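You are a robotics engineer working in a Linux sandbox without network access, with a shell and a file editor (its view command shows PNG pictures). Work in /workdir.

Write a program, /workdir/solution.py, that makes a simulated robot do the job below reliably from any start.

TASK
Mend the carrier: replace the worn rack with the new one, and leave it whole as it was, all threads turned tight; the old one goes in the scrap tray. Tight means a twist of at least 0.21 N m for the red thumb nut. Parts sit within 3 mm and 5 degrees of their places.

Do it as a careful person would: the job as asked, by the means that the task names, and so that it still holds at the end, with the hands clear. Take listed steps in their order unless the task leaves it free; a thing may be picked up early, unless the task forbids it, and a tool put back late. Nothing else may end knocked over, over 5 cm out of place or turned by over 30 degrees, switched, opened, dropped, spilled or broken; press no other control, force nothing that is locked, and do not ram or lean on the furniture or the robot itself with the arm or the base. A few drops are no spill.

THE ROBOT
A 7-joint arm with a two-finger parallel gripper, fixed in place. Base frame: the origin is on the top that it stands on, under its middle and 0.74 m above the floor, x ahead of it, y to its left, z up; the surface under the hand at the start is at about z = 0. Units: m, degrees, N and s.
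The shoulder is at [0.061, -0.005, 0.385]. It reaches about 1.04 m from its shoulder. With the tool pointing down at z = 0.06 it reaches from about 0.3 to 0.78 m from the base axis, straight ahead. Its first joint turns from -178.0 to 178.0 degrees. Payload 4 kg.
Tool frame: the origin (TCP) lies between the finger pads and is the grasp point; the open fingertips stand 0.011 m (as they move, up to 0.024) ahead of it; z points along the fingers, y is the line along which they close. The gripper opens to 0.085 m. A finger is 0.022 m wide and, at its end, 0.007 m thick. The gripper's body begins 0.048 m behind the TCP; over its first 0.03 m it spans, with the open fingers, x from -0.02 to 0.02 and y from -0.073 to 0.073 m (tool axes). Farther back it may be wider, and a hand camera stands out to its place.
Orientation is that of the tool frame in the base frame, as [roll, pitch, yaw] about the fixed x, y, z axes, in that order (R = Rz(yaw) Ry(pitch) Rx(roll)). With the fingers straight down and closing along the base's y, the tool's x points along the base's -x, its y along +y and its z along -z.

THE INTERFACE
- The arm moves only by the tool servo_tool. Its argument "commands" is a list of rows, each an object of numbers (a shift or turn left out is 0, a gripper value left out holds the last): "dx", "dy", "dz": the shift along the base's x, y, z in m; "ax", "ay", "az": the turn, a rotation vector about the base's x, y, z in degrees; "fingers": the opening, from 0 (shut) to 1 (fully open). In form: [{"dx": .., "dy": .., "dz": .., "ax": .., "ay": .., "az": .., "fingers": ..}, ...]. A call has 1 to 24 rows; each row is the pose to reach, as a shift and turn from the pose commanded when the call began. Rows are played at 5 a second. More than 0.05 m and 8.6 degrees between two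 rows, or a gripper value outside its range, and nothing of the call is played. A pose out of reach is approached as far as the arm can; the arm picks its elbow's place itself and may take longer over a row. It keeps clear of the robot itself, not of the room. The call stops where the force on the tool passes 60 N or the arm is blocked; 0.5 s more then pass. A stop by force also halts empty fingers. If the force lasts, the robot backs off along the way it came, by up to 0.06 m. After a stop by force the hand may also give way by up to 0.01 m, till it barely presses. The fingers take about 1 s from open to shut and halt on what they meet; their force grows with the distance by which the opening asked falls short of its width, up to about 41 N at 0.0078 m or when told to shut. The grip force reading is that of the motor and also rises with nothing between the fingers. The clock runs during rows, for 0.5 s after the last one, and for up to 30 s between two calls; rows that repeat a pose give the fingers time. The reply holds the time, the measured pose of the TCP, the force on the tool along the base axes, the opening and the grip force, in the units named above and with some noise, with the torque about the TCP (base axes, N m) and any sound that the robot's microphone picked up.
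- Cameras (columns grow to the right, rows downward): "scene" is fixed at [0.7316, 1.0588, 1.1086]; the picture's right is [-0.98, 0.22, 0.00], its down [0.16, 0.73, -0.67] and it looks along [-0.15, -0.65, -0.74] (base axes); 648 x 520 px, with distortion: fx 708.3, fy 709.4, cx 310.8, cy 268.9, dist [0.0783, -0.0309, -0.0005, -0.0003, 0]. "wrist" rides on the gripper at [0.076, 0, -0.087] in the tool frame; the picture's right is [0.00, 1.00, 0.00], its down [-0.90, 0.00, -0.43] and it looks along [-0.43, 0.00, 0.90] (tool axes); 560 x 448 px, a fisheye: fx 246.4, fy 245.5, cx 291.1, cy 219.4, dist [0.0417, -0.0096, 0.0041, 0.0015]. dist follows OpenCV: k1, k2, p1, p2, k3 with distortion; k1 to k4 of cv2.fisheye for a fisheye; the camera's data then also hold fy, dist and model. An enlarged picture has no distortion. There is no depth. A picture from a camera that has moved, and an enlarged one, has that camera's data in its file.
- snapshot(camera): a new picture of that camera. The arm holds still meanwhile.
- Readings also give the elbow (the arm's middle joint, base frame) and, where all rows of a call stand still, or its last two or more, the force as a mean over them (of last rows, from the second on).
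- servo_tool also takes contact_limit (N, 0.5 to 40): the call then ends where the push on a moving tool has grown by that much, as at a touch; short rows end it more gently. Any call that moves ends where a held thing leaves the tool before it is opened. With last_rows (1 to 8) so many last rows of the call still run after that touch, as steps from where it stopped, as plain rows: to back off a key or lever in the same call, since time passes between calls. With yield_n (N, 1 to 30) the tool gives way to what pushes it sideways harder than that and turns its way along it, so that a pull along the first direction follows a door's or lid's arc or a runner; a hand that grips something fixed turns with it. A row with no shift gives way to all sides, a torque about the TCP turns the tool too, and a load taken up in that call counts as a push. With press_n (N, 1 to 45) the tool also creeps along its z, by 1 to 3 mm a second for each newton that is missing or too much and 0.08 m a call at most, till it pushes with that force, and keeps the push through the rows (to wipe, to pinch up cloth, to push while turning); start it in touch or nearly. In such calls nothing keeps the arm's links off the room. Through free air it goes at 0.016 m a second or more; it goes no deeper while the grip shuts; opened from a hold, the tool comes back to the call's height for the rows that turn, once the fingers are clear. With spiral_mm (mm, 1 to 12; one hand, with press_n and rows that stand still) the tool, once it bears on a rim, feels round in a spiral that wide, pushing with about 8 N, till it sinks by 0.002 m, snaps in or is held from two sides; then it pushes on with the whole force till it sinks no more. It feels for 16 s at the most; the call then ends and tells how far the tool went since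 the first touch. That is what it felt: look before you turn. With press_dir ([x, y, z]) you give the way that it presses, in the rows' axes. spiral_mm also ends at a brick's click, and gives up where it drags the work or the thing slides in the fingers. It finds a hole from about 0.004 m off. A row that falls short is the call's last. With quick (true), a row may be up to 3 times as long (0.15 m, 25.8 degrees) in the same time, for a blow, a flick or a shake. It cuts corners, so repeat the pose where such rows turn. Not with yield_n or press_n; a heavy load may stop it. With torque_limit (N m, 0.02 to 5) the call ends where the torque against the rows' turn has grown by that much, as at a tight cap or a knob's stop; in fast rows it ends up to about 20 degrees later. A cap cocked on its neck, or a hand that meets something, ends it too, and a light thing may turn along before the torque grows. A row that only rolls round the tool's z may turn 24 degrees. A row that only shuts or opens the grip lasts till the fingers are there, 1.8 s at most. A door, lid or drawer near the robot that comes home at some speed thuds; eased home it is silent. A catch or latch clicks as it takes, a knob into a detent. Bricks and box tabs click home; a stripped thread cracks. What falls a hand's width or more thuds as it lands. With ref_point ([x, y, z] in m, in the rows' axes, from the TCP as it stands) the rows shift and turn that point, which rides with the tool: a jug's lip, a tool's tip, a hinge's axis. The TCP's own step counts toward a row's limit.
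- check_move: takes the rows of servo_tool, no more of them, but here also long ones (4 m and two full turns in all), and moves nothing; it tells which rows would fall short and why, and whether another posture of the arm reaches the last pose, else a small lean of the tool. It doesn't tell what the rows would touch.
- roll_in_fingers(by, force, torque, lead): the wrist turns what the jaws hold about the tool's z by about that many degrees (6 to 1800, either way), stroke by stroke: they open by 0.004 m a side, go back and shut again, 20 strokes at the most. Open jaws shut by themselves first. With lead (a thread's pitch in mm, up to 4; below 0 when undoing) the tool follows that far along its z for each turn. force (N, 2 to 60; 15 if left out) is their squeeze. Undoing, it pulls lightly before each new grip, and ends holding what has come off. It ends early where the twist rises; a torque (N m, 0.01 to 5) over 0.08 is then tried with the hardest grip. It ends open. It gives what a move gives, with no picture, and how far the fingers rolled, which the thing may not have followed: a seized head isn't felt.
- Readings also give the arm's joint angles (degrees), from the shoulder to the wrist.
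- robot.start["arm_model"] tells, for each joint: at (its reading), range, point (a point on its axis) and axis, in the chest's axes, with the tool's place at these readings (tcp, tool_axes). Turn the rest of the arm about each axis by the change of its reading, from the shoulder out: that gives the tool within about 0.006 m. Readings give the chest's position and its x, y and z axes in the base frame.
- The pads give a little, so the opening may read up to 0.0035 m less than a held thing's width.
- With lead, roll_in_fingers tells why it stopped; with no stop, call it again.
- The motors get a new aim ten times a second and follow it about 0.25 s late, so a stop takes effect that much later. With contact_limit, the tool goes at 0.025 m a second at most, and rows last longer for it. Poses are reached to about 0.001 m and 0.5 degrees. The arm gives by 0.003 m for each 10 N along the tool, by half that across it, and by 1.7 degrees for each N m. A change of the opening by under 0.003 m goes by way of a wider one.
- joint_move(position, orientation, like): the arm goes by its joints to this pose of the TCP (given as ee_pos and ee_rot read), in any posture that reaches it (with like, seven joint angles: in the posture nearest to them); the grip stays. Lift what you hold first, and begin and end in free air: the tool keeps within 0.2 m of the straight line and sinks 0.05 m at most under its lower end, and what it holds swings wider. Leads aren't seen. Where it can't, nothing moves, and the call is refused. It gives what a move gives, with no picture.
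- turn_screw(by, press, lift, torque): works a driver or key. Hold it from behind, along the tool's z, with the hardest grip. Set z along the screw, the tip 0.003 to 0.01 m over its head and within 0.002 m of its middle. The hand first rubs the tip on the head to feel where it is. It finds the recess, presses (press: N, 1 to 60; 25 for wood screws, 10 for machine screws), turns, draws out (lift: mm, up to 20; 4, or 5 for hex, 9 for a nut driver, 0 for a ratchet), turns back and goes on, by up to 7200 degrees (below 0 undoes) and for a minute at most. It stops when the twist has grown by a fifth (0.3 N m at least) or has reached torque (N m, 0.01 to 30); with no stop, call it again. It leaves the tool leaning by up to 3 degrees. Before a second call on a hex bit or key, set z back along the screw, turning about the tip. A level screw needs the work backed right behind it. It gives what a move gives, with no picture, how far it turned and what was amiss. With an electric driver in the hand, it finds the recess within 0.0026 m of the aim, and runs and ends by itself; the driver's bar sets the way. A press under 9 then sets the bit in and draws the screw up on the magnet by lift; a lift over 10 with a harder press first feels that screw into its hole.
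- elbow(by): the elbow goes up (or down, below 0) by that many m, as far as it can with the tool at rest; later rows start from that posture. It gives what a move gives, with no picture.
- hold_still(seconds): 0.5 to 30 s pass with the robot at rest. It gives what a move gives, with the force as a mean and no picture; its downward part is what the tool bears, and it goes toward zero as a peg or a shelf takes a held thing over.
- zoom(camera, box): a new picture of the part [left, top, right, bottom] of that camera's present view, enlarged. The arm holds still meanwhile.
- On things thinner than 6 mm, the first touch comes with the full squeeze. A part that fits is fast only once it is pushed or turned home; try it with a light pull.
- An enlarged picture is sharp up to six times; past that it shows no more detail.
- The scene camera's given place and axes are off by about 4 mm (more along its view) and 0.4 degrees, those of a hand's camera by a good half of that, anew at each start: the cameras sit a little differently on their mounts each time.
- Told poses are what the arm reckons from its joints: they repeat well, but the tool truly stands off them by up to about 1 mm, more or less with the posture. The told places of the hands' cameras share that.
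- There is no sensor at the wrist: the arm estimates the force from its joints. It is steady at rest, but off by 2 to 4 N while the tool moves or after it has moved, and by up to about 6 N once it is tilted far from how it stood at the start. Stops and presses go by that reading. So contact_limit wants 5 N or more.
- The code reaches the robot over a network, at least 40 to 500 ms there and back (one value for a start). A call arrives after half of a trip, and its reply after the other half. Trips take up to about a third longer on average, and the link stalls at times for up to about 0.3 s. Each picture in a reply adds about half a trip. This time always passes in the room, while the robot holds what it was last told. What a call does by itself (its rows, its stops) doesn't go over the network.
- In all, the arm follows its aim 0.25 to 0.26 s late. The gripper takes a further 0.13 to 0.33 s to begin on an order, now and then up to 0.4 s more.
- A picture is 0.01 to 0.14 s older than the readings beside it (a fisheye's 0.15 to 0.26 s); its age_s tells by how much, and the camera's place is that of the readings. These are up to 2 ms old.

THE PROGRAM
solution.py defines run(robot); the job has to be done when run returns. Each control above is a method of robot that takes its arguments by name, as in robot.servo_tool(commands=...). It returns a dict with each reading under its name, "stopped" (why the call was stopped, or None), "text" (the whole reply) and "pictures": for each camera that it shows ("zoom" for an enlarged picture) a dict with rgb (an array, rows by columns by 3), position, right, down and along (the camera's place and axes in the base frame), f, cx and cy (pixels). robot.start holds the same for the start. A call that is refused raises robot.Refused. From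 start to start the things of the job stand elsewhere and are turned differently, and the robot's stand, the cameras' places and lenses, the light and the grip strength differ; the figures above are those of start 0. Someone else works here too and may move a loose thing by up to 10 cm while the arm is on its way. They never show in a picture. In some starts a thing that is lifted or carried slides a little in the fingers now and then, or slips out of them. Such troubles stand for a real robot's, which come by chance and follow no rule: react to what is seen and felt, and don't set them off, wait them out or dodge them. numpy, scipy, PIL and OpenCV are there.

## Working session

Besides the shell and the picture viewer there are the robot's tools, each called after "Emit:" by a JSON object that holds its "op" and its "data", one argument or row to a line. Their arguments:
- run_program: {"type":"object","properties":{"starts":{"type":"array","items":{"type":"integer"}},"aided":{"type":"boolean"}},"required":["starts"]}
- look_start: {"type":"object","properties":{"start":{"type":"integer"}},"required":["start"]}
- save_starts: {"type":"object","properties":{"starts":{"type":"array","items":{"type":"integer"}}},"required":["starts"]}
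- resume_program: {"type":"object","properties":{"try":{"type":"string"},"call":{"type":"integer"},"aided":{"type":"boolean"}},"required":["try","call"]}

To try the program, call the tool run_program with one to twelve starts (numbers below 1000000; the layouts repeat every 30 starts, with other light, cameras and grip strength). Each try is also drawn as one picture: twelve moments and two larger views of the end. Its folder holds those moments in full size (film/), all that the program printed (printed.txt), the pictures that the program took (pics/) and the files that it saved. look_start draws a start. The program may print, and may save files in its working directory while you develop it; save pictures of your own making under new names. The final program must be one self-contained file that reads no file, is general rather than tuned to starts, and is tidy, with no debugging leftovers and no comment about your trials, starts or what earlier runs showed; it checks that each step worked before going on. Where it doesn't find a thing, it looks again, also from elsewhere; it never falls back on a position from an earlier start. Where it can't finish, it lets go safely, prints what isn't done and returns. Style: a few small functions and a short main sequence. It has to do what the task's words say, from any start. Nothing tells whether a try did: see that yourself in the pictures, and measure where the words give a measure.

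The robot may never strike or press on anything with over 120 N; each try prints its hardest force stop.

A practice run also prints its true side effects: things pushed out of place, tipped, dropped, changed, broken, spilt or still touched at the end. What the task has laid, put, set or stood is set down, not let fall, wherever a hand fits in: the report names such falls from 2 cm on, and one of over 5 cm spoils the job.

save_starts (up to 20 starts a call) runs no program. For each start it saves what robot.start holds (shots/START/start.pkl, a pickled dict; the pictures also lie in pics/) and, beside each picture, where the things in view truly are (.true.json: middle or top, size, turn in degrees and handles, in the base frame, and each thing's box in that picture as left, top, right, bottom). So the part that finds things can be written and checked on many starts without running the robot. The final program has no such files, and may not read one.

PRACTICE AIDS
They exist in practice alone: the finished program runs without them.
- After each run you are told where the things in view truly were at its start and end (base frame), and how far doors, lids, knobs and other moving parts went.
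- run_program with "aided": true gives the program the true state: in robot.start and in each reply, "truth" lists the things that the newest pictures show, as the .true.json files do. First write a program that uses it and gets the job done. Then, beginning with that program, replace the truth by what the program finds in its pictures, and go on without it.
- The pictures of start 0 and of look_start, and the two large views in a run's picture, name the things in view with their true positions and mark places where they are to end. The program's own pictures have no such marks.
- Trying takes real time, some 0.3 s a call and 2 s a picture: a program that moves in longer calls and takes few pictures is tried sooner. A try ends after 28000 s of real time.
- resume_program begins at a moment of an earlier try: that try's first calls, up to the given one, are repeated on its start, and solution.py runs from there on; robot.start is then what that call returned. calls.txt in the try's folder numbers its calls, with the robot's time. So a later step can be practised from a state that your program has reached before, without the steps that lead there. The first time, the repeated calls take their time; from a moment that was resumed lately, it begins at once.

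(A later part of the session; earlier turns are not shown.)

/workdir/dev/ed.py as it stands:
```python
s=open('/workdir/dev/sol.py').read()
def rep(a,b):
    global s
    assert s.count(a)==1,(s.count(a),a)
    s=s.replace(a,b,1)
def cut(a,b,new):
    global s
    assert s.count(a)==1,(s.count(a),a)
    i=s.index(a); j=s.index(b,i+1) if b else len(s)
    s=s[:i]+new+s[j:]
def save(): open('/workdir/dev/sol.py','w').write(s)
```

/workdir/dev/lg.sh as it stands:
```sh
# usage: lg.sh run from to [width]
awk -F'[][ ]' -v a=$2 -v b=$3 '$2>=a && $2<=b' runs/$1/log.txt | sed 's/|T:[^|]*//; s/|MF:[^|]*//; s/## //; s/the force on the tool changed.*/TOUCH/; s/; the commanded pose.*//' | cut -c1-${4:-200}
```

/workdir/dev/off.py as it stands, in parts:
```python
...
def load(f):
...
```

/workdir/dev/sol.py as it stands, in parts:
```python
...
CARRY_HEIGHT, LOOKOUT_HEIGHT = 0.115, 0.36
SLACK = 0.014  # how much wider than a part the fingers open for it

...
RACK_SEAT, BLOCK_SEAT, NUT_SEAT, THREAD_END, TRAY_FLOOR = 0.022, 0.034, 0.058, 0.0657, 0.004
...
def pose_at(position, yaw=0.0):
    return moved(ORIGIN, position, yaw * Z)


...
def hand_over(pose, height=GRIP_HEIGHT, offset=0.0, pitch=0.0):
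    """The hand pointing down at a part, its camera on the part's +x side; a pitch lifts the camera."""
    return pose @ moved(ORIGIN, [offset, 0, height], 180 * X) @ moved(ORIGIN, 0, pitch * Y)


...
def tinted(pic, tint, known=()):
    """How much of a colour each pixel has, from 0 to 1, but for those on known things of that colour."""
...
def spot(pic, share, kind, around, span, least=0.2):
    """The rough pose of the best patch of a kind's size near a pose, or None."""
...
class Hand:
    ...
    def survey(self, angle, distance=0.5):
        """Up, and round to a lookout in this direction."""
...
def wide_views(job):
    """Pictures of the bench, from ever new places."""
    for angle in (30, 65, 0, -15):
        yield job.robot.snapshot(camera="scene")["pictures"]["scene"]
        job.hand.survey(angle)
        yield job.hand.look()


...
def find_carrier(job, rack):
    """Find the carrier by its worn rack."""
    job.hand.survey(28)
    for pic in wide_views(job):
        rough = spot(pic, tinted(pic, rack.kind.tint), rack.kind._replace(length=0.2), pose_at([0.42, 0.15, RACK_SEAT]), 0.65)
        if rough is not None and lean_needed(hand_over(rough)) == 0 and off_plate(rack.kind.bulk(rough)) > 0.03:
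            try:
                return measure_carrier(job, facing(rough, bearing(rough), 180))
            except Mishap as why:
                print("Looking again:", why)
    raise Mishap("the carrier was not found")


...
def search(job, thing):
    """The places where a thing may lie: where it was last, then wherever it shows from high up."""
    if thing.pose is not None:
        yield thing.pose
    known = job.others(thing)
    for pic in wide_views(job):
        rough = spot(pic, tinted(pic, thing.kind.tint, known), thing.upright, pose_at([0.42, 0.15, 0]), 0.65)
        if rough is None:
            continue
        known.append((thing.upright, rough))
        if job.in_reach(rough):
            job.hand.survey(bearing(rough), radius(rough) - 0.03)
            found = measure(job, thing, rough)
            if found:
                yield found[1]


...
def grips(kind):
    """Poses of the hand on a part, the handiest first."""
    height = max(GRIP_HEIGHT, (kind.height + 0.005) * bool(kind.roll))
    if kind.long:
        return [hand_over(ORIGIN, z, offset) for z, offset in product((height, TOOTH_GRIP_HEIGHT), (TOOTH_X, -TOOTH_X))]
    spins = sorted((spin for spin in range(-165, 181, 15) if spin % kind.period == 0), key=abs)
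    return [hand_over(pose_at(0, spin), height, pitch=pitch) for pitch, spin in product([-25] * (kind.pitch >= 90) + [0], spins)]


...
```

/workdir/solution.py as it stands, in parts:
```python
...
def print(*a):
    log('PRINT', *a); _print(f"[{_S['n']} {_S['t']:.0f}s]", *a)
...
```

```bash
cd /workdir && grep -E "located|grip the|DRAG|PRINT|STEP" runs/029_start30/log.txt | cut -c1-130; grep -E "^\[(3[3-9]|4[0-2]) .*##" runs/029_start30/log.txt | cut -c1-140
```

```text
[0 0s] STEP take the near nut 0
[36 213s] located the near nut 0 47 (393.2,142.8,75.1|-10.88,10.50,-54.59)
[36 213s] grip the near nut (-0.0,0.0,27.5|180.00,0.00,0.00) 38.9
[42 261s] PRINT Amiss: the fingers missed the near nut
[43 262s] STEP take the near nut 1
[80 304s] located the near nut 0 0 (421.2,126.8,0.0|0.00,0.00,0.00)
[80 304s] DRAG the near nut [  0. 100.   0.]
[122 392s] located the near nut 0 90 (416.3,138.3,0.0|0.00,0.00,-65.85)
[122 392s] DRAG the near nut [-20.4575  45.6234   0.    ]
[132 436s] located the near nut 0 47 (413.6,144.9,0.0|0.00,0.00,-67.42)
[132 436s] grip the near nut (0.0,0.0,27.5|180.00,0.00,0.00) -0.3
[153 478s] located the near nut 0 0 (538.6,373.2,0.0|0.00,0.00,45.00)
[153 478s] grip the near nut (0.0,0.0,27.5|180.00,0.00,0.00) 49.3
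[156 485s] PRINT Amiss: the fingers met something on the way to the near nut
[157 487s] STEP take the near nut 2
[160 489s] located the near nut 0 0 (538.6,373.2,0.0|0.00,0.00,45.00)
[160 489s] DRAG the near nut [17.6778 17.6776  0.    ]
[169 502s] located the near nut 0 0 (550.7,385.0,0.0|0.00,0.00,44.99)
[169 502s] grip the near nut (0.0,0.0,27.5|180.00,0.00,0.00) 59.2
[175 513s] PRINT take True
[175 513s] STEP set_aside the near nut 0
[181 523s] PRINT set_aside True
[37 253s] ## servo 24 pos:[0.4008,0.1417,0.1464]|rot:[169.3,10.4,-54.7]|F:[0.4,1.3,-0.9]|T:[-0.09,-0.01,0.06]|op:0.0444|ff:0.0|q:[26.7,39.9,
[38 254s] ## servo 1 pos:[0.4009,0.1418,0.1465]|rot:[169.3,10.5,-54.6]|F:[0.6,1.1,-0.6]|MF:[0.43,1.18,-0.69]|T:[-0.05,-0.11,0.06]|op:0.0444|
[39 256s] ## servo 8 pos:[0.4009,0.1416,0.1016]|rot:[169.3,10.5,-54.6]|F:[0.7,-0.3,-0.5]|T:[-0.12,0.2,0.0]|op:0.0444|ff:0.0|q:[25.4,45.4,12.
[40 257s] ## servo 1 pos:[0.401,0.1417,0.1018]|rot:[169.3,10.5,-54.6]|F:[0.7,-0.5,-0.5]|MF:[0.73,-0.32,-0.55]|T:[-0.1,0.1,0.06]|op:0.0444|ff
[41 259s] ## servo 1 pos:[0.401,0.1417,0.1017]|rot:[169.3,10.5,-54.6]|F:[0.7,-0.5,-0.2]|MF:[0.74,-0.53,-0.43]|T:[-0.07,0.09,0.01]|op:0.0|ff:
[42 261s] ## servo 1 pos:[0.4011,0.1417,0.1017]|rot:[169.3,10.5,-54.6]|F:[0.8,-0.5,-0.6]|MF:[0.72,-0.47,-0.46]|T:[-0.09,0.14,0.01]|op:0.0444
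```

View /workdir/runs/029_start30/film.png

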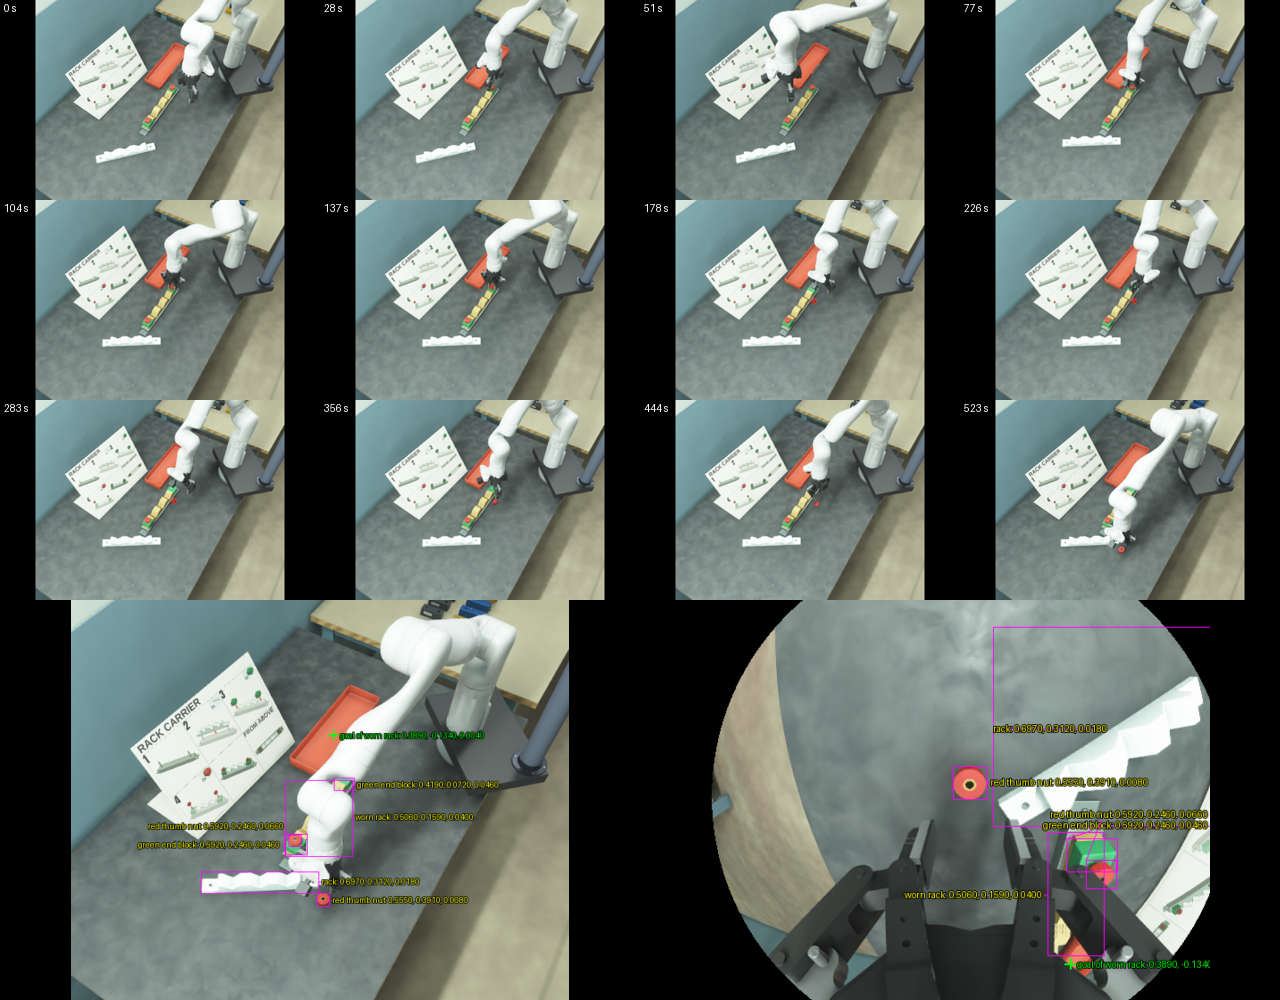

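```bash
cd /workdir && cp dev/sol.py dev/sol_v8.py && grep -v '# DEBUG$' dev/sol.py > solution.py && python3 -m pyflakes solution.py 2>&1 | head; python3 - <<'E'
import ast,re,collections
src=open('/workdir/solution.py').read()
tree=ast.parse(src)
words=collections.Counter(re.findall(r'\w+',src))
names=[n.name for n in ast.walk(tree) if isinstance(n,(ast.FunctionDef,ast.ClassDef))]
names+=[t.id for n in tree.body if isinstance(n,ast.Assign) for x in n.targets for t in ast.walk(x) if isinstance(t,ast.Name)]
names+=[a.asname or a.name for n in tree.body if isinstance(n,(ast.Import,ast.ImportFrom)) for a in n.names]
print('used once:',[n for n in names if words[n]<2])
for f in ast.walk(tree):
    if isinstance(f,ast.FunctionDef):
        st={n.id for n in ast.walk(f) if isinstance(n,ast.Name) and isinstance(n.ctx,ast.Store)}|{a.arg for a in f.args.args}
        ld={n.id for n in ast.walk(f) if isinstance(n,ast.Name) and isinstance(n.ctx,ast.Load)}
        if st-ld-{'_','self'}: print(f.name,st-ld)
print('lines',src.count('\n'),'longest',max(map(len,src.split('\n'))), 'longest fn',max((f.end_lineno-f.lineno,f.name) for f in ast.walk(tree) if isinstance(f,ast.FunctionDef)))
E
grep -nE "log|DEBUG|show\(|truth|open\(|start [0-9]|trial" solution.py; awk 'length>124{print FILENAME": "FNR": "length}' solution.py; rm -rf __pycache__
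```

```text
python3.13: No module named pyflakes
used once: ['run', '__post_init__']
lines 1178 longest 129 longest fn (22, 'spot')
309:             "white": np.log(rgb.min(2) / 263) * 1.3 + 1}[tint]
388:    def trial(change):
392:        return np.sum((project(pic, placed(trial(change), points)) - pixels) * normals, 1) - gaps
397:        points, pixels, normals = outline(pic, kind, trial(change))
403:    return trial(change), np.mean(agrees)
solution.py: 686: 126
solution.py: 813: 129
```

```bash
cd /workdir && sed -i 's/\btrial(/changed(/g' dev/sol.py && python3 - <<'E'
exec(open('dev/ed.py').read())
rep('''    job.hand.survey(28)
    for pic in wide_views(job):
        rough = spot(pic, tinted(pic, rack.kind.tint), rack.kind._replace(length=0.2), pose_at([0.42, 0.15, RACK_SEAT]), 0.65)
''','''    teeth = rack.kind._replace(length=0.2)  # the blocks hide its ends
    job.hand.survey(28)
    for pic in wide_views(job):
        rough = spot(pic, tinted(pic, teeth.tint), teeth, pose_at(MID_BENCH + RACK_SEAT * Z), 0.65)
''')
rep("thing.upright, pose_at([0.42, 0.15, 0]), 0.65)","thing.upright, pose_at(MID_BENCH), 0.65)")
rep('''SLACK = 0.014''','''MID_BENCH = np.array([0.42, 0.15, 0])  # of what the arm reaches
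SLACK = 0.014''')
rep('''    return [hand_over(pose_at(0, spin), height, pitch=pitch) for pitch, spin in product([-25] * (kind.pitch >= 90) + [0], spins)]
''','''    pitches = (-25, 0) if kind.pitch >= 90 else (0,)
    return [hand_over(pose_at(0, spin), height, pitch=pitch) for pitch, spin in product(pitches, spins)]
''')
save()
E
grep -v '# DEBUG$' dev/sol.py > solution.py && python3 -c "import solution" && rm -rf __pycache__; awk 'length>124{print FILENAME": "FNR": "length}' solution.py; sed -n 14,40p solution.py; md5sum solution.py
```

```text
from scipy.spatial.transform import Rotation

# The robot
SHOULDER = np.array([0.06, 0.0, 0.385])
HAND_LENGTH, FULL_OPENING = 0.3095, 0.085
LEAST_REACH, ARM_REACH = 0.25, 0.722  # of the wrist
FINGERTIPS = np.array([[0.011, 0.05, 0.024]])  # at their widest and longest, in the tool frame
PLATE = np.array([[-0.11, -0.14], [0.13, 0.22]])  # corners of its stand's plate, which overhangs the bench
GRIP_HEIGHT = 0.0275  # TCP over the foot of a gripped part: the fingertips stay clear of what it rests on
TOOTH_GRIP_HEIGHT = 0.049  # the same for a rack taken by the top of a tooth, over something that lies beside it
CARRY_HEIGHT, LOOKOUT_HEIGHT = 0.115, 0.36
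MID_BENCH = np.array([0.42, 0.15, 0])  # of what the arm reaches
SLACK = 0.014  # how much wider than a part the fingers open for it

# The carrier
STUD_X, STUD_TOP, TOOTH_X = 0.1225, 0.071, 0.0335
RACK_SEAT, BLOCK_SEAT, NUT_SEAT, THREAD_END, TRAY_FLOOR = 0.022, 0.034, 0.058, 0.0657, 0.004
PITCH, STROKE, TIGHT = 0.00125, 280, 0.42
LEAFLET_DEPTH = 0.2  # from how far behind the carrier the leaflet may stand
ATTEMPTS = 8
NUDGES = [(0, 0, 0), (-0.0013, 0, 0), (0.0013, 0, 0), (0, 0.0013, 0), (0, -0.0013, 0), (0, 0, 0.5), (0, 0, -0.5)]

X, Y, Z = np.eye(3)
ORIGIN = np.eye(4)


class Mishap(Exception):
674684c396c8e81387e737be080c6651  solution.py
```

Emit:
{"op": "run_program", "data": {
  "starts": [112,113,114,115,116,117,118,119,120,121,122,123]
}}

```text
start 112: the program ran to its end; ended at 745 s after 297 calls; force stops 0; side effects: none; picture: runs/030_start112/film.png
truly, at the start (base frame, m): rack middle [0.734, 0.427, 0.018], turned 151.0 degrees; green end block middle [0.522, 0.316, 0.046], turned -135.0 degrees; green end block middle [0.348, 0.143, 0.046], turned -135.0 degrees; red thumb nut middle [0.522, 0.316, 0.066], turned -135.0 degrees; red thumb nut middle [0.348, 0.143, 0.066], turned -135.0 degrees; worn rack middle [0.435, 0.23, 0.04], turned -135.0 degrees; mend scrap top [0.318, -0.064, 0.004], turned -135.0 degrees; leaflet middle [0.728, 0.027, 0.133], turned -137.0 degrees; scrap tray middle [0.318, -0.064, 0.018], turned -135.0 degrees
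truly, at the end (base frame, m): rack middle [0.435, 0.23, 0.04], turned -135.0 degrees; green end block middle [0.521, 0.317, 0.046], turned -135.0 degrees; green end block middle [0.348, 0.143, 0.046], turned -135.0 degrees; red thumb nut middle [0.522, 0.316, 0.066], turned 124.0 degrees; red thumb nut middle [0.348, 0.143, 0.066], turned 148.0 degrees; worn rack middle [0.325, -0.056, 0.022], turned -135.0 degrees; mend scrap top [0.318, -0.064, 0.004], turned -135.0 degrees; leaflet middle [0.728, 0.027, 0.133], turned -137.0 degrees
The carrier is mended.

start 113: the program ran to its end; ended at 747 s after 296 calls; force stops 0; side effects: none; picture: runs/030_start113/film.png
truly, at the start (base frame, m): rack middle [0.576, 0.149, 0.018], turned 38.0 degrees; green end block middle [0.486, 0.281, 0.046], turned -135.0 degrees; green end block middle [0.313, 0.108, 0.046], turned -135.0 degrees; red thumb nut middle [0.486, 0.281, 0.066], turned -135.0 degrees; red thumb nut middle [0.313, 0.108, 0.066], turned -135.0 degrees; worn rack middle [0.4, 0.194, 0.04], turned -135.0 degrees; mend scrap top [0.283, -0.099, 0.004], turned -135.0 degrees; leaflet middle [0.591, -0.11, 0.133], turned -130.0 degrees
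truly, at the end (base frame, m): rack middle [0.4, 0.194, 0.04], turned 45.0 degrees; green end block middle [0.486, 0.281, 0.046], turned -135.0 degrees; green end block middle [0.313, 0.107, 0.046], turned -135.0 degrees; red thumb nut middle [0.486, 0.281, 0.066], turned 139.0 degrees; red thumb nut middle [0.313, 0.108, 0.066], turned 165.0 degrees; worn rack middle [0.29, -0.091, 0.022], turned -135.0 degrees; leaflet middle [0.591, -0.11, 0.133], turned -130.0 degrees
The carrier is mended.

start 114: the program ran to its end; ended at 771 s after 297 calls; force stops 0; side effects: none; picture: runs/030_start114/film.png
truly, at the start (base frame, m): rack middle [0.732, 0.347, 0.018], turned -70.0 degrees; green end block middle [0.521, 0.246, 0.046], turned -135.0 degrees; green end block middle [0.348, 0.072, 0.046], turned -135.0 degrees; red thumb nut middle [0.521, 0.246, 0.066], turned -135.0 degrees; red thumb nut middle [0.348, 0.072, 0.066], turned -135.0 degrees; worn rack middle [0.435, 0.159, 0.04], turned -135.0 degrees; mend scrap top [0.318, -0.134, 0.004], turned -135.0 degrees; leaflet middle [0.592, -0.11, 0.133], turned -137.0 degrees; scrap tray middle [0.318, -0.134, 0.018], turned -135.0 degrees
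truly, at the end (base frame, m): rack middle [0.435, 0.159, 0.04], turned -135.0 degrees; green end block middle [0.522, 0.246, 0.046], turned -135.0 degrees; green end block middle [0.348, 0.072, 0.046], turned -135.0 degrees; red thumb nut middle [0.521, 0.246, 0.066], turned 130.0 degrees; red thumb nut middle [0.348, 0.072, 0.066], turned 158.0 degrees; worn rack middle [0.325, -0.126, 0.022], turned -135.0 degrees; mend scrap top [0.318, -0.134, 0.004], turned -135.0 degrees; leaflet middle [0.592, -0.11, 0.133], turned -137.0 degrees
The carrier is mended.

start 115: the program ran to its end; ended at 789 s after 331 calls; force stops 0; side effects: none; picture: runs/030_start115/film.png
truly, at the start (base frame, m): rack middle [0.634, 0.132, 0.018], turned 54.0 degrees; green end block middle [0.592, 0.246, 0.046], turned -135.0 degrees; green end block middle [0.419, 0.072, 0.046], turned -135.0 degrees; red thumb nut middle [0.592, 0.246, 0.066], turned -135.0 degrees; red thumb nut middle [0.419, 0.072, 0.066], turned -135.0 degrees; worn rack middle [0.506, 0.159, 0.04], turned -135.0 degrees; mend scrap top [0.389, -0.134, 0.004], turned -135.0 degrees; leaflet middle [0.708, -0.111, 0.133], turned -131.0 degrees; scrap tray middle [0.389, -0.134, 0.018], turned -135.0 degrees
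truly, at the end (base frame, m): rack middle [0.506, 0.159, 0.04], turned 45.0 degrees; green end block middle [0.592, 0.246, 0.046], turned -135.0 degrees; green end block middle [0.419, 0.073, 0.046], turned -135.0 degrees; red thumb nut middle [0.592, 0.246, 0.066], turned 152.0 degrees; red thumb nut middle [0.419, 0.072, 0.066], turned 127.0 degrees; worn rack middle [0.395, -0.127, 0.022], turned -135.0 degrees; mend scrap top [0.389, -0.134, 0.004], turned -135.0 degrees; leaflet middle [0.708, -0.111, 0.133], turned -131.0 degrees
Amiss: stopped in row 4: the held thing left the tool; the commanded pose is now the measured one
Amiss: stopped in row 1: the held thing left the tool; the commanded pose is now the measured one
The carrier is mended.

start 116: the program ran to its end; ended at 692 s after 285 calls; force stops 0; side effects: none; picture: runs/030_start116/film.png
truly, at the start (base frame, m): rack middle [0.525, 0.472, 0.018], turned -57.0 degrees; green end block middle [0.486, 0.281, 0.046], turned -135.0 degrees; green end block middle [0.313, 0.108, 0.046], turned -135.0 degrees; red thumb nut middle [0.486, 0.281, 0.066], turned -135.0 degrees; red thumb nut middle [0.313, 0.108, 0.066], turned -135.0 degrees; worn rack middle [0.4, 0.194, 0.04], turned -135.0 degrees; mend scrap top [0.283, -0.099, 0.004], turned -135.0 degrees; leaflet middle [0.627, -0.03, 0.133], turned -127.0 degrees; scrap tray middle [0.283, -0.099, 0.018], turned -135.0 degrees
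truly, at the end (base frame, m): rack middle [0.4, 0.195, 0.04], turned -135.0 degrees; green end block middle [0.486, 0.281, 0.046], turned -135.0 degrees; green end block middle [0.313, 0.108, 0.046], turned -135.0 degrees; red thumb nut middle [0.486, 0.281, 0.066], turned 141.0 degrees; red thumb nut middle [0.313, 0.108, 0.066], turned 151.0 degrees; worn rack middle [0.29, -0.091, 0.022], turned -135.0 degrees; mend scrap top [0.283, -0.099, 0.004], turned -135.0 degrees; leaflet middle [0.627, -0.03, 0.133], turned -127.0 degrees
The carrier is mended.

start 117: the program ran to its end; ended at 769 s after 311 calls; force stops 0; side effects: none; picture: runs/030_start117/film.png
truly, at the start (base frame, m): rack middle [0.023, 0.385, 0.018], turned -26.0 degrees; green end block middle [0.308, 0.245, 0.046], turned 0.0 degrees; green end block middle [0.553, 0.245, 0.046], turned 0.0 degrees; red thumb nut middle [0.308, 0.245, 0.066], turned 0.0 degrees; red thumb nut middle [0.553, 0.245, 0.066], turned 0.0 degrees; worn rack middle [0.43, 0.245, 0.04], turned 0.0 degrees; mend scrap top [0.72, 0.37, 0.004], turned 0.0 degrees; leaflet middle [0.419, 0.574, 0.133], turned 4.0 degrees
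truly, at the end (base frame, m): rack middle [0.43, 0.245, 0.04], turned 0.0 degrees; green end block middle [0.308, 0.245, 0.046], turned 0.0 degrees; green end block middle [0.553, 0.245, 0.046], turned 0.0 degrees; red thumb nut middle [0.308, 0.245, 0.066], turned -153.0 degrees; red thumb nut middle [0.553, 0.245, 0.066], turned 158.0 degrees; worn rack middle [0.715, 0.37, 0.022], turned 0.0 degrees; mend scrap top [0.72, 0.37, 0.004], turned 0.0 degrees; scrap tray middle [0.72, 0.37, 0.018], turned 0.0 degrees; leaflet middle [0.419, 0.574, 0.133], turned 4.0 degrees
The carrier is mended.

start 118: the program ran to its end; ended at 694 s after 285 calls; force stops 0; side effects: none; picture: runs/030_start118/film.png
truly, at the start (base frame, m): rack middle [0.593, 0.358, 0.018], turned 145.0 degrees; green end block middle [0.486, 0.281, 0.046], turned -135.0 degrees; green end block middle [0.313, 0.108, 0.046], turned -135.0 degrees; red thumb nut middle [0.486, 0.281, 0.066], turned -135.0 degrees; red thumb nut middle [0.313, 0.108, 0.066], turned -135.0 degrees; worn rack middle [0.4, 0.194, 0.04], turned -135.0 degrees; mend scrap top [0.283, -0.099, 0.004], turned -135.0 degrees; leaflet middle [0.647, -0.025, 0.133], turned -128.0 degrees; scrap tray middle [0.283, -0.099, 0.018], turned -135.0 degrees
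truly, at the end (base frame, m): rack middle [0.4, 0.194, 0.04], turned -135.0 degrees; green end block middle [0.486, 0.281, 0.046], turned -135.0 degrees; green end block middle [0.313, 0.107, 0.046], turned -135.0 degrees; red thumb nut middle [0.486, 0.281, 0.066], turned 139.0 degrees; red thumb nut middle [0.313, 0.108, 0.066], turned 174.0 degrees; worn rack middle [0.291, -0.091, 0.022], turned -135.0 degrees; mend scrap top [0.283, -0.099, 0.004], turned -135.0 degrees; leaflet middle [0.647, -0.025, 0.133], turned -128.0 degrees
The carrier is mended.

start 119: the program ran to its end; ended at 788 s after 314 calls; force stops 0; side effects: none; picture: runs/030_start119/film.png
truly, at the start (base frame, m): rack middle [0.696, 0.478, 0.018], turned 63.0 degrees; green end block middle [0.557, 0.281, 0.046], turned -135.0 degrees; green end block middle [0.384, 0.108, 0.046], turned -135.0 degrees; red thumb nut middle [0.557, 0.281, 0.066], turned -135.0 degrees; red thumb nut middle [0.384, 0.108, 0.066], turned -135.0 degrees; worn rack middle [0.47, 0.194, 0.04], turned -135.0 degrees; mend scrap top [0.354, -0.099, 0.004], turned -135.0 degrees; leaflet middle [0.75, -0.027, 0.133], turned -137.0 degrees
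truly, at the end (base frame, m): rack middle [0.471, 0.194, 0.04], turned 45.0 degrees; green end block middle [0.557, 0.281, 0.046], turned -135.0 degrees; green end block middle [0.384, 0.108, 0.046], turned -135.0 degrees; red thumb nut middle [0.557, 0.281, 0.066], turned 46.0 degrees; red thumb nut middle [0.384, 0.108, 0.066], turned 139.0 degrees; worn rack middle [0.361, -0.091, 0.022], turned -135.0 degrees; mend scrap top [0.354, -0.099, 0.004], turned -135.0 degrees; leaflet middle [0.75, -0.027, 0.133], turned -137.0 degrees
Amiss: the fingers missed the near block
The carrier is mended.

start 120: the program ran to its end; ended at 796 s after 296 calls; force stops 0; side effects: none; picture: runs/030_start120/film.png
truly, at the start (base frame, m): rack middle [0.726, 0.365, 0.018], turned 1.0 degrees; green end block middle [0.592, 0.246, 0.046], turned -135.0 degrees; green end block middle [0.419, 0.072, 0.046], turned -135.0 degrees; red thumb nut middle [0.592, 0.246, 0.066], turned -135.0 degrees; red thumb nut middle [0.419, 0.072, 0.066], turned -135.0 degrees; worn rack middle [0.506, 0.159, 0.04], turned -135.0 degrees; mend scrap top [0.389, -0.134, 0.004], turned -135.0 degrees
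truly, at the end (base frame, m): rack middle [0.506, 0.159, 0.04], turned 45.0 degrees; green end block middle [0.592, 0.246, 0.046], turned -135.0 degrees; green end block middle [0.419, 0.072, 0.046], turned -135.0 degrees; red thumb nut middle [0.592, 0.246, 0.066], turned 142.0 degrees; red thumb nut middle [0.419, 0.072, 0.066], turned -180.0 degrees; worn rack middle [0.396, -0.127, 0.022], turned -135.0 degrees; leaflet middle [0.738, -0.063, 0.133], turned -139.0 degrees
The carrier is mended.

start 121: the program ran to its end; ended at 659 s after 287 calls; force stops 0; side effects: none; picture: runs/030_start121/film.png
truly, at the start (base frame, m): rack middle [0.625, 0.456, 0.018], turned -65.0 degrees; green end block middle [0.486, 0.281, 0.046], turned -135.0 degrees; green end block middle [0.313, 0.108, 0.046], turned -135.0 degrees; red thumb nut middle [0.486, 0.281, 0.066], turned -135.0 degrees; red thumb nut middle [0.313, 0.108, 0.066], turned -135.0 degrees; worn rack middle [0.4, 0.194, 0.04], turned -135.0 degrees; mend scrap top [0.283, -0.099, 0.004], turned -135.0 degrees; leaflet middle [0.56, -0.098, 0.133], turned -139.0 degrees; scrap tray middle [0.283, -0.099, 0.018], turned -135.0 degrees
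truly, at the end (base frame, m): rack middle [0.4, 0.194, 0.04], turned -135.0 degrees; green end block middle [0.486, 0.281, 0.046], turned -135.0 degrees; green end block middle [0.313, 0.108, 0.046], turned -135.0 degrees; red thumb nut middle [0.486, 0.281, 0.066], turned 134.0 degrees; red thumb nut middle [0.313, 0.108, 0.066], turned 155.0 degrees; worn rack middle [0.29, -0.092, 0.022], turned -135.0 degrees; leaflet middle [0.56, -0.098, 0.133], turned -139.0 degrees
The carrier is mended.

start 122: the program ran to its end; ended at 685 s after 313 calls; force stops 0; side effects: none; picture: runs/030_start122/film.png
truly, at the start (base frame, m): rack middle [0.64, 0.216, 0.018], turned 37.0 degrees; green end block middle [0.521, 0.316, 0.046], turned -135.0 degrees; green end block middle [0.348, 0.143, 0.046], turned -135.0 degrees; red thumb nut middle [0.521, 0.316, 0.066], turned -135.0 degrees; red thumb nut middle [0.348, 0.143, 0.066], turned -135.0 degrees; worn rack middle [0.435, 0.23, 0.04], turned -135.0 degrees; mend scrap top [0.318, -0.064, 0.004], turned -135.0 degrees; leaflet middle [0.695, 0.001, 0.133], turned -138.0 degrees; scrap tray middle [0.318, -0.064, 0.018], turned -135.0 degrees
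truly, at the end (base frame, m): rack middle [0.435, 0.23, 0.04], turned 45.0 degrees; green end block middle [0.522, 0.316, 0.046], turned -135.0 degrees; green end block middle [0.348, 0.143, 0.046], turned -135.0 degrees; red thumb nut middle [0.521, 0.316, 0.066], turned 113.0 degrees; red thumb nut middle [0.348, 0.143, 0.066], turned 159.0 degrees; worn rack middle [0.325, -0.056, 0.022], turned -135.0 degrees; mend scrap top [0.318, -0.064, 0.004], turned -135.0 degrees; leaflet middle [0.695, 0.001, 0.133], turned -138.0 degrees
Amiss: stopped in row 8: the held thing left the tool; the commanded pose is now the measured one
The carrier is mended.

start 123: the program ran to its end; ended at 816 s after 321 calls; force stops 0; side effects: none; picture: runs/030_start123/film.png
truly, at the start (base frame, m): rack middle [0.791, 0.361, 0.018], turned -134.0 degrees; green end block middle [0.592, 0.316, 0.046], turned -135.0 degrees; green end block middle [0.419, 0.143, 0.046], turned -135.0 degrees; red thumb nut middle [0.592, 0.316, 0.066], turned -135.0 degrees; red thumb nut middle [0.419, 0.143, 0.066], turned -135.0 degrees; worn rack middle [0.506, 0.23, 0.04], turned -135.0 degrees; mend scrap top [0.389, -0.064, 0.004], turned -135.0 degrees; leaflet middle [0.652, -0.079, 0.133], turned -136.0 degrees; scrap tray middle [0.389, -0.064, 0.018], turned -135.0 degrees
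truly, at the end (base frame, m): rack middle [0.506, 0.23, 0.04], turned 45.0 degrees; green end block middle [0.592, 0.317, 0.046], turned -135.0 degrees; green end block middle [0.419, 0.143, 0.046], turned -135.0 degrees; red thumb nut middle [0.592, 0.316, 0.066], turned 147.0 degrees; red thumb nut middle [0.419, 0.143, 0.066], turned 158.0 degrees; worn rack middle [0.396, -0.057, 0.022], turned -135.0 degrees; mend scrap top [0.389, -0.064, 0.004], turned -135.0 degrees; leaflet middle [0.652, -0.079, 0.133], turned -136.0 degrees
The carrier is mended.
```

View /workdir/runs/030_start115/film.png

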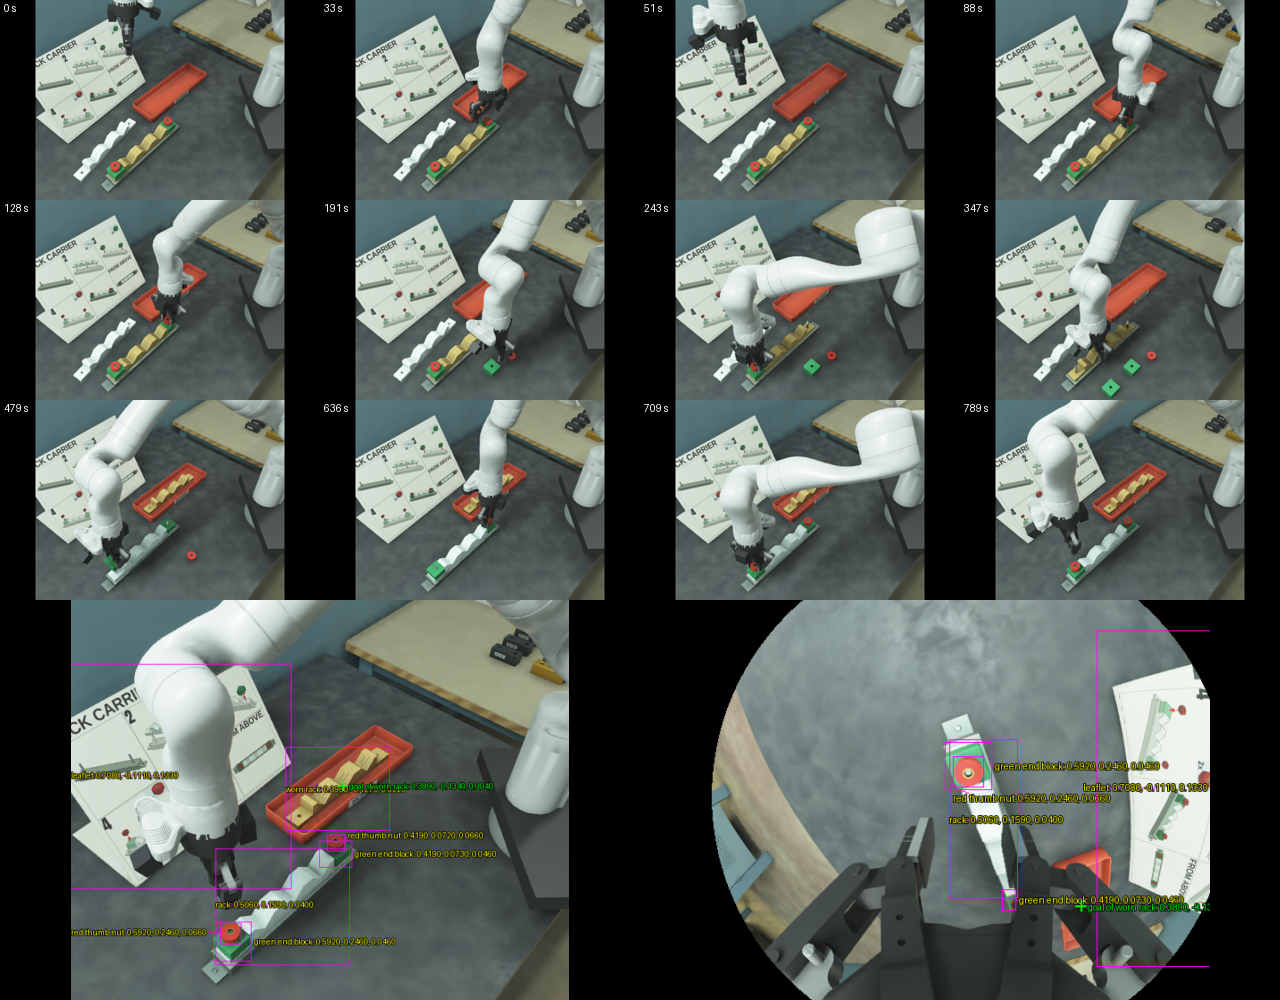

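View /workdir/runs/030_start122/film.png

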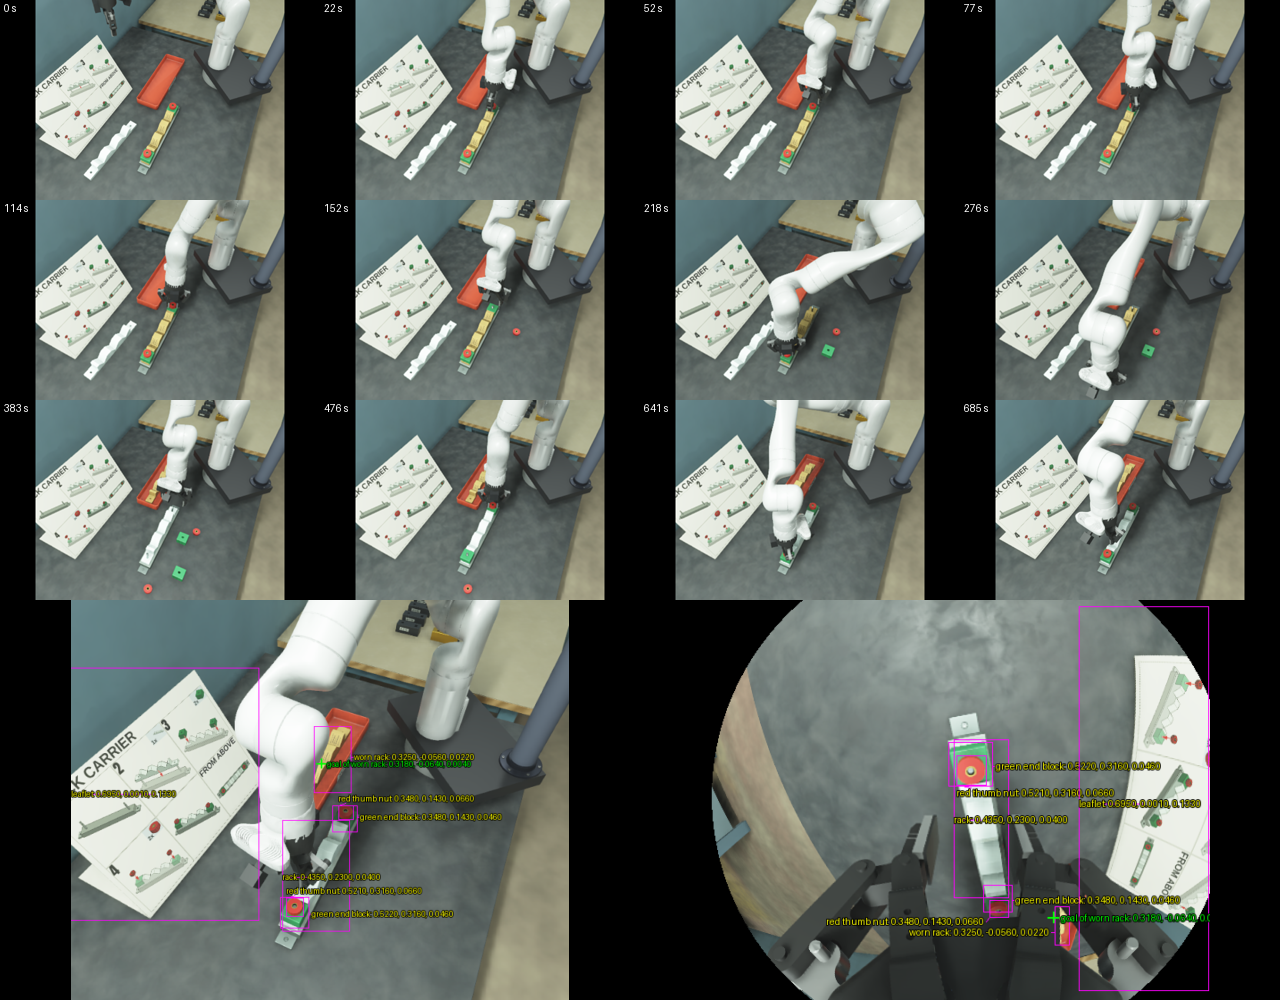

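```bash
cd /workdir && grep -h "## roll_" runs/028_start5[04]/log.txt runs/024_start10[01]/log.txt | sed -E 's/pos:[^|]*\|rot:[^|]*\|//; s/q:\[[^]]*\]//' | cut -c1-330; for s in 115 122 119; do echo $s; ls runs/030_start$s; grep -c roll_in runs/030_start$s/calls.txt; done | tr '\n' ' '; cmp solution.py runs/030_start115/solution.py && echo same
```

```text
[386 834s] ## roll_ 0 F:[-1.4,-0.4,0.5]|MF:[-1.07,-0.75,0.11]|T:[0.07,-0.06,-0.08]|op:0.0436|ff:0.1||fingers rolled:243.0|strokes:4|stopped:the twist at the wrist rose to the torque asked for
[445 997s] ## roll_ 0 F:[0.1,-1.1,0.7]|MF:[0.25,-1.08,0.78]|T:[0.11,0.07,0.04]|op:0.0416|ff:0.1||fingers rolled:213.0|strokes:4|stopped:the twist at the wrist rose to the torque asked for
[291 589s] ## roll_ 0 F:[0.0,0.7,1.6]|MF:[0.02,0.7,1.77]|T:[-0.24,-0.26,-0.07]|op:0.0436|ff:0.1||fingers rolled:230.0|strokes:4|stopped:the twist at the wrist rose to the torque asked for
[335 727s] ## roll_ 0 F:[1.0,1.1,1.1]|MF:[0.59,0.75,1.17]|T:[-0.32,0.06,-0.05]|op:0.0416|ff:0.0||fingers rolled:252.0|strokes:4|stopped:the twist at the wrist rose to the torque asked for
[240 577s] ## roll_ 0 F:[0.6,-0.2,0.3]|MF:[0.5,-0.42,0.22]|T:[0.16,0.12,0.1]|op:0.0429|ff:0.1||fingers rolled:198.0|strokes:4|stopped:the twist at the wrist rose to the torque asked for
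[284 720s] ## roll_ 0 F:[-0.3,0.6,1.3]|MF:[-0.39,0.89,1.46]|T:[0.01,-0.02,0.1]|op:0.0429|ff:0.1||fingers rolled:252.0|strokes:4|stopped:the twist at the wrist rose to the torque asked for
[235 634s] ## roll_ 0 F:[0.4,-0.4,0.8]|MF:[0.3,-0.29,0.55]|T:[0.08,0.05,-0.11]|op:0.0447|ff:0.0||fingers rolled:205.0|strokes:3|stopped:the twist at the wrist rose to the torque asked for
[279 792s] ## roll_ 0 F:[0.0,-0.4,0.7]|MF:[0.19,-0.62,0.67]|T:[0.02,0.11,0.04]|op:0.0432|ff:0.0||fingers rolled:255.0|strokes:4|stopped:the twist at the wrist rose to the torque asked for
115 calls.txt film film.png pics printed.txt solution.py 2 122 calls.txt film film.png pics printed.txt solution.py 2 119 calls.txt film film.png pics printed.txt solution.py 2 same
```

```bash
cd /workdir && sh dev/lg.sh 028_start43 148 162 150 | grep -v "spot\|fit\|arrive"; sh dev/lg.sh 025_start17 214 219 150 | grep -v "spot\|fit\|arrive"; python3 - <<'E'
import json,glob
for s in (115,122):
    print(s)
    out=[]
    for j in sorted(glob.glob(f'/workdir/runs/030_start{s}/pics/*.json')):
        J=json.load(open(j)); n=j.split('/')[-1][:-5]
        if 'scene' not in n: out.append(f"{n}@{J['position'][0]:.2f},{J['position'][1]:.2f}")
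    print(' '.join(out[9:]))
E
```

```text
[148 331s] located the worn rack 0 0 (396.4,-57.1,0.0|0.00,0.00,44.65)
[148 331s] in tray [0.1569 0.018  0.036 ]
[148 331s] STEP put_on the new rack 0
[149 335s] servo 12 pos:[0.6354,0.2062,0.1994]|rot:[-180.0,-0.1,66.0]|F:[-0.8,0.5,2.5]|op:0.0853|ff:0.2|q:[5.2,55.8,-33.0,63.9,29.1,67.9,29.0]
[150 335s] located the new rack 0 0 (622.4,174.8,0.0|0.00,0.00,65.92)
[150 335s] grip the new rack (33.5,0.0,27.5|180.00,0.00,0.00) 40.3
[151 337s] servo 3 pos:[0.6358,0.2062,0.1144]|rot:[-180.0,-0.1,66.0]|F:[0.4,1.4,2.0]|op:0.0484|ff:0.1|q:[6.0,62.0,-30.1,67.1,31.3,58.5,27.3]
[152 338s] servo 4 pos:[0.6359,0.206,0.0721]|rot:[-180.0,-0.1,66.0]|F:[0.3,1.7,2.3]|op:0.0484|ff:0.1|q:[6.6,65.5,-28.5,67.6,32.3,54.3,26.5]
[153 341s] servo 8 pos:[0.6356,0.2058,0.0268]|rot:[-180.0,-0.1,66.0]|F:[-0.6,1.5,3.5]|op:0.0484|ff:0.0|q:[7.3,69.7,-26.9,67.1,33.4,50.4,26.0]
[154 342s] servo 1 pos:[0.6358,0.2056,0.0273]|rot:[179.9,-0.1,66.0]|F:[0.0,1.6,3.0]|op:0.0484|ff:0.0|q:[7.2,69.7,-26.9,67.2,33.4,50.4,26.0]
[155 343s] servo 1 pos:[0.6358,0.2056,0.0271]|rot:[179.9,-0.1,66.0]|F:[-0.3,1.9,3.2]|op:0.034|ff:45.0|q:[7.2,69.7,-26.9,67.2,33.4,50.4,26.0]
[156 344s] servo 4 pos:[0.6357,0.2056,0.1147]|rot:[-180.0,-0.2,66.0]|F:[0.2,2.5,-1.2]|op:0.034|ff:44.7|q:[5.7,62.0,-30.4,67.3,31.5,58.4,27.1]
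[156 344s] PRINT INJECT drop 3 6
[157 347s] servo 6 pos:[0.5299,0.2536,0.1147]|rot:[180.0,0.0,44.9]|F:[0.6,1.6,1.9]|op:0.0848|ff:0.1|q:[14.6,52.8,-23.7,87.0,26.5,45.9,-3.7]
[158 349s] servo 1 pos:[0.5283,0.2544,0.1143]|rot:[-179.9,0.3,45.0]|F:[-0.5,-0.1,2.0]|op:0.0|ff:34.0|q:[14.8,52.9,-23.7,86.9,26.4,46.2,-3.7]|stopped i
[158 349s] PRINT Amiss: stopped in row 1: the held thing left the tool
[159 350s] servo 1 pos:[0.5284,0.2543,0.1142]|rot:[-179.9,0.3,45.0]|F:[-0.8,-0.1,1.9]|op:0.05|ff:0.0|q:[14.8,52.9,-23.7,86.9,26.4,46.1,-3.7]
[160 351s] servo 3 pos:[0.5288,0.2543,0.1457]|rot:[-179.9,0.2,45.0]|F:[-0.1,1.1,3.3]|op:0.05|ff:0.1|q:[14.1,50.0,-24.9,86.1,25.0,49.7,-2.6]
[161 353s] servo 4 pos:[0.5281,0.2538,0.1999]|rot:[-180.0,0.0,45.0]|F:[-0.2,0.6,2.1]|op:0.0848|ff:0.1|q:[13.2,45.2,-26.7,84.2,22.6,56.0,-0.8]
[214 533s] servo 8 pos:[0.6665,0.3983,0.0284]|rot:[177.9,-0.1,113.7]|F:[0.5,0.1,-0.8]|op:0.0484|ff:0.0|q:[26.8,85.8,-38.1,25.7,40.5,72.1,70.5]
[215 534s] servo 1 pos:[0.6663,0.3982,0.0282]|rot:[177.9,-0.1,113.6]|F:[0.6,0.1,-0.4]|op:0.0484|ff:0.1|q:[26.7,85.8,-38.1,25.7,40.5,72.1,70.5]
[216 536s] servo 1 pos:[0.6666,0.3977,0.0292]|rot:[178.3,-0.3,113.6]|F:[-0.3,-1.9,2.4]|op:0.0341|ff:37.3|q:[26.9,86.1,-38.3,24.4,40.1,73.1,71.2]
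[217 538s] servo 4 pos:[0.6667,0.3983,0.1179]|rot:[178.1,-0.3,113.6]|F:[0.5,-0.7,-0.2]|op:0.0|ff:16.6|q:[26.8,78.8,-38.3,25.1,38.3,79.5,71.3]
[218 539s] servo 11 pos:[0.6661,0.3982,0.1171]|rot:[178.2,-0.3,113.6]|F:[-0.2,-0.6,0.1]|op:0.0|ff:26.5|q:[26.8,78.8,-38.2,25.3,38.2,79.4,71.3]|stopped
[218 539s] PRINT Amiss: stopped in row 1: the held thing left the tool
[219 541s] servo 1 pos:[0.666,0.3982,0.1169]|rot:[178.2,-0.3,113.6]|F:[-0.6,-0.3,0.0]|op:0.0505|ff:0.1|q:[26.8,78.8,-38.2,25.3,38.2,79.3,71.3]
115
033_wrist@0.46,-0.05 038_wrist@0.68,0.15 041_wrist@0.70,0.22 088_zoom@0.40,0.23 102_zoom@0.47,0.28 146_zoom@0.60,0.40 160_zoom@0.54,0.35 166_wrist@0.46,-0.06 175_wrist@0.47,-0.05 181_wrist@0.46,-0.06 184_wrist@0.47,-0.05 186_wrist@0.70,0.22 194_wrist@0.58,0.24 202_wrist@0.47,0.27 203_zoom@0.47,0.27 214_wrist@0.47,0.27 215_zoom@0.47,0.27 217_wrist@0.47,0.27 218_zoom@0.47,0.27 226_zoom@0.47,0.12 234_wrist@0.54,0.35 235_zoom@0.54,0.35 243_zoom@0.65,0.30 250_zoom@0.64,0.30 256_zoom@0.65,0.30 263_zoom@0.64,0.30 270_wrist@0.40,0.23 271_zoom@0.40,0.23 283_wrist@0.40,0.23 284_zoom@0.40,0.23 286_wrist@0.40,0.23 287_zoom@0.40,0.23 295_zoom@0.47,0.12 325_zoom@0.49,0.09 331_zoom@0.49,0.09 334_wrist@0.60,0.40 335_zoom@0.60,0.40 343_zoom@0.65,0.30 373_zoom@0.66,0.28 379_zoom@0.66,0.28
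122
032_wrist@0.40,0.01 036_wrist@0.68,0.23 040_wrist@0.73,0.28 086_zoom@0.34,0.32 100_zoom@0.41,0.39 145_zoom@0.61,0.47 158_zoom@0.48,0.46 164_wrist@0.39,0.01 173_wrist@0.40,0.02 180_wrist@0.39,0.01 182_wrist@0.40,0.02 184_wrist@0.73,0.28 193_wrist@0.51,0.31 200_wrist@0.41,0.39 201_zoom@0.41,0.39 213_wrist@0.40,0.20 214_zoom@0.40,0.20 215_zoom@0.40,0.20 216_zoom@0.40,0.20 217_zoom@0.40,0.20 218_zoom@0.40,0.20 219_zoom@0.40,0.20 220_zoom@0.40,0.20 221_zoom@0.40,0.20 222_zoom@0.40,0.20 223_zoom@0.40,0.20 225_zoom@0.40,0.20 226_zoom@0.40,0.20 228_wrist@0.41,0.33 229_zoom@0.41,0.33 231_wrist@0.41,0.33 232_zoom@0.41,0.33 240_zoom@0.40,0.20 248_wrist@0.48,0.46 249_zoom@0.48,0.46 257_zoom@0.58,0.37 265_wrist@0.34,0.32 266_zoom@0.34,0.32 274_zoom@0.40,0.20 304_zoom@0.42,0.18 310_zoom@0.42,0.18 313_wrist@0.61,0.47 314_zoom@0.61,0.47 322_zoom@0.58,0.37 352_zoom@0.58,0.36 358_zoom@0.58,0.36
```

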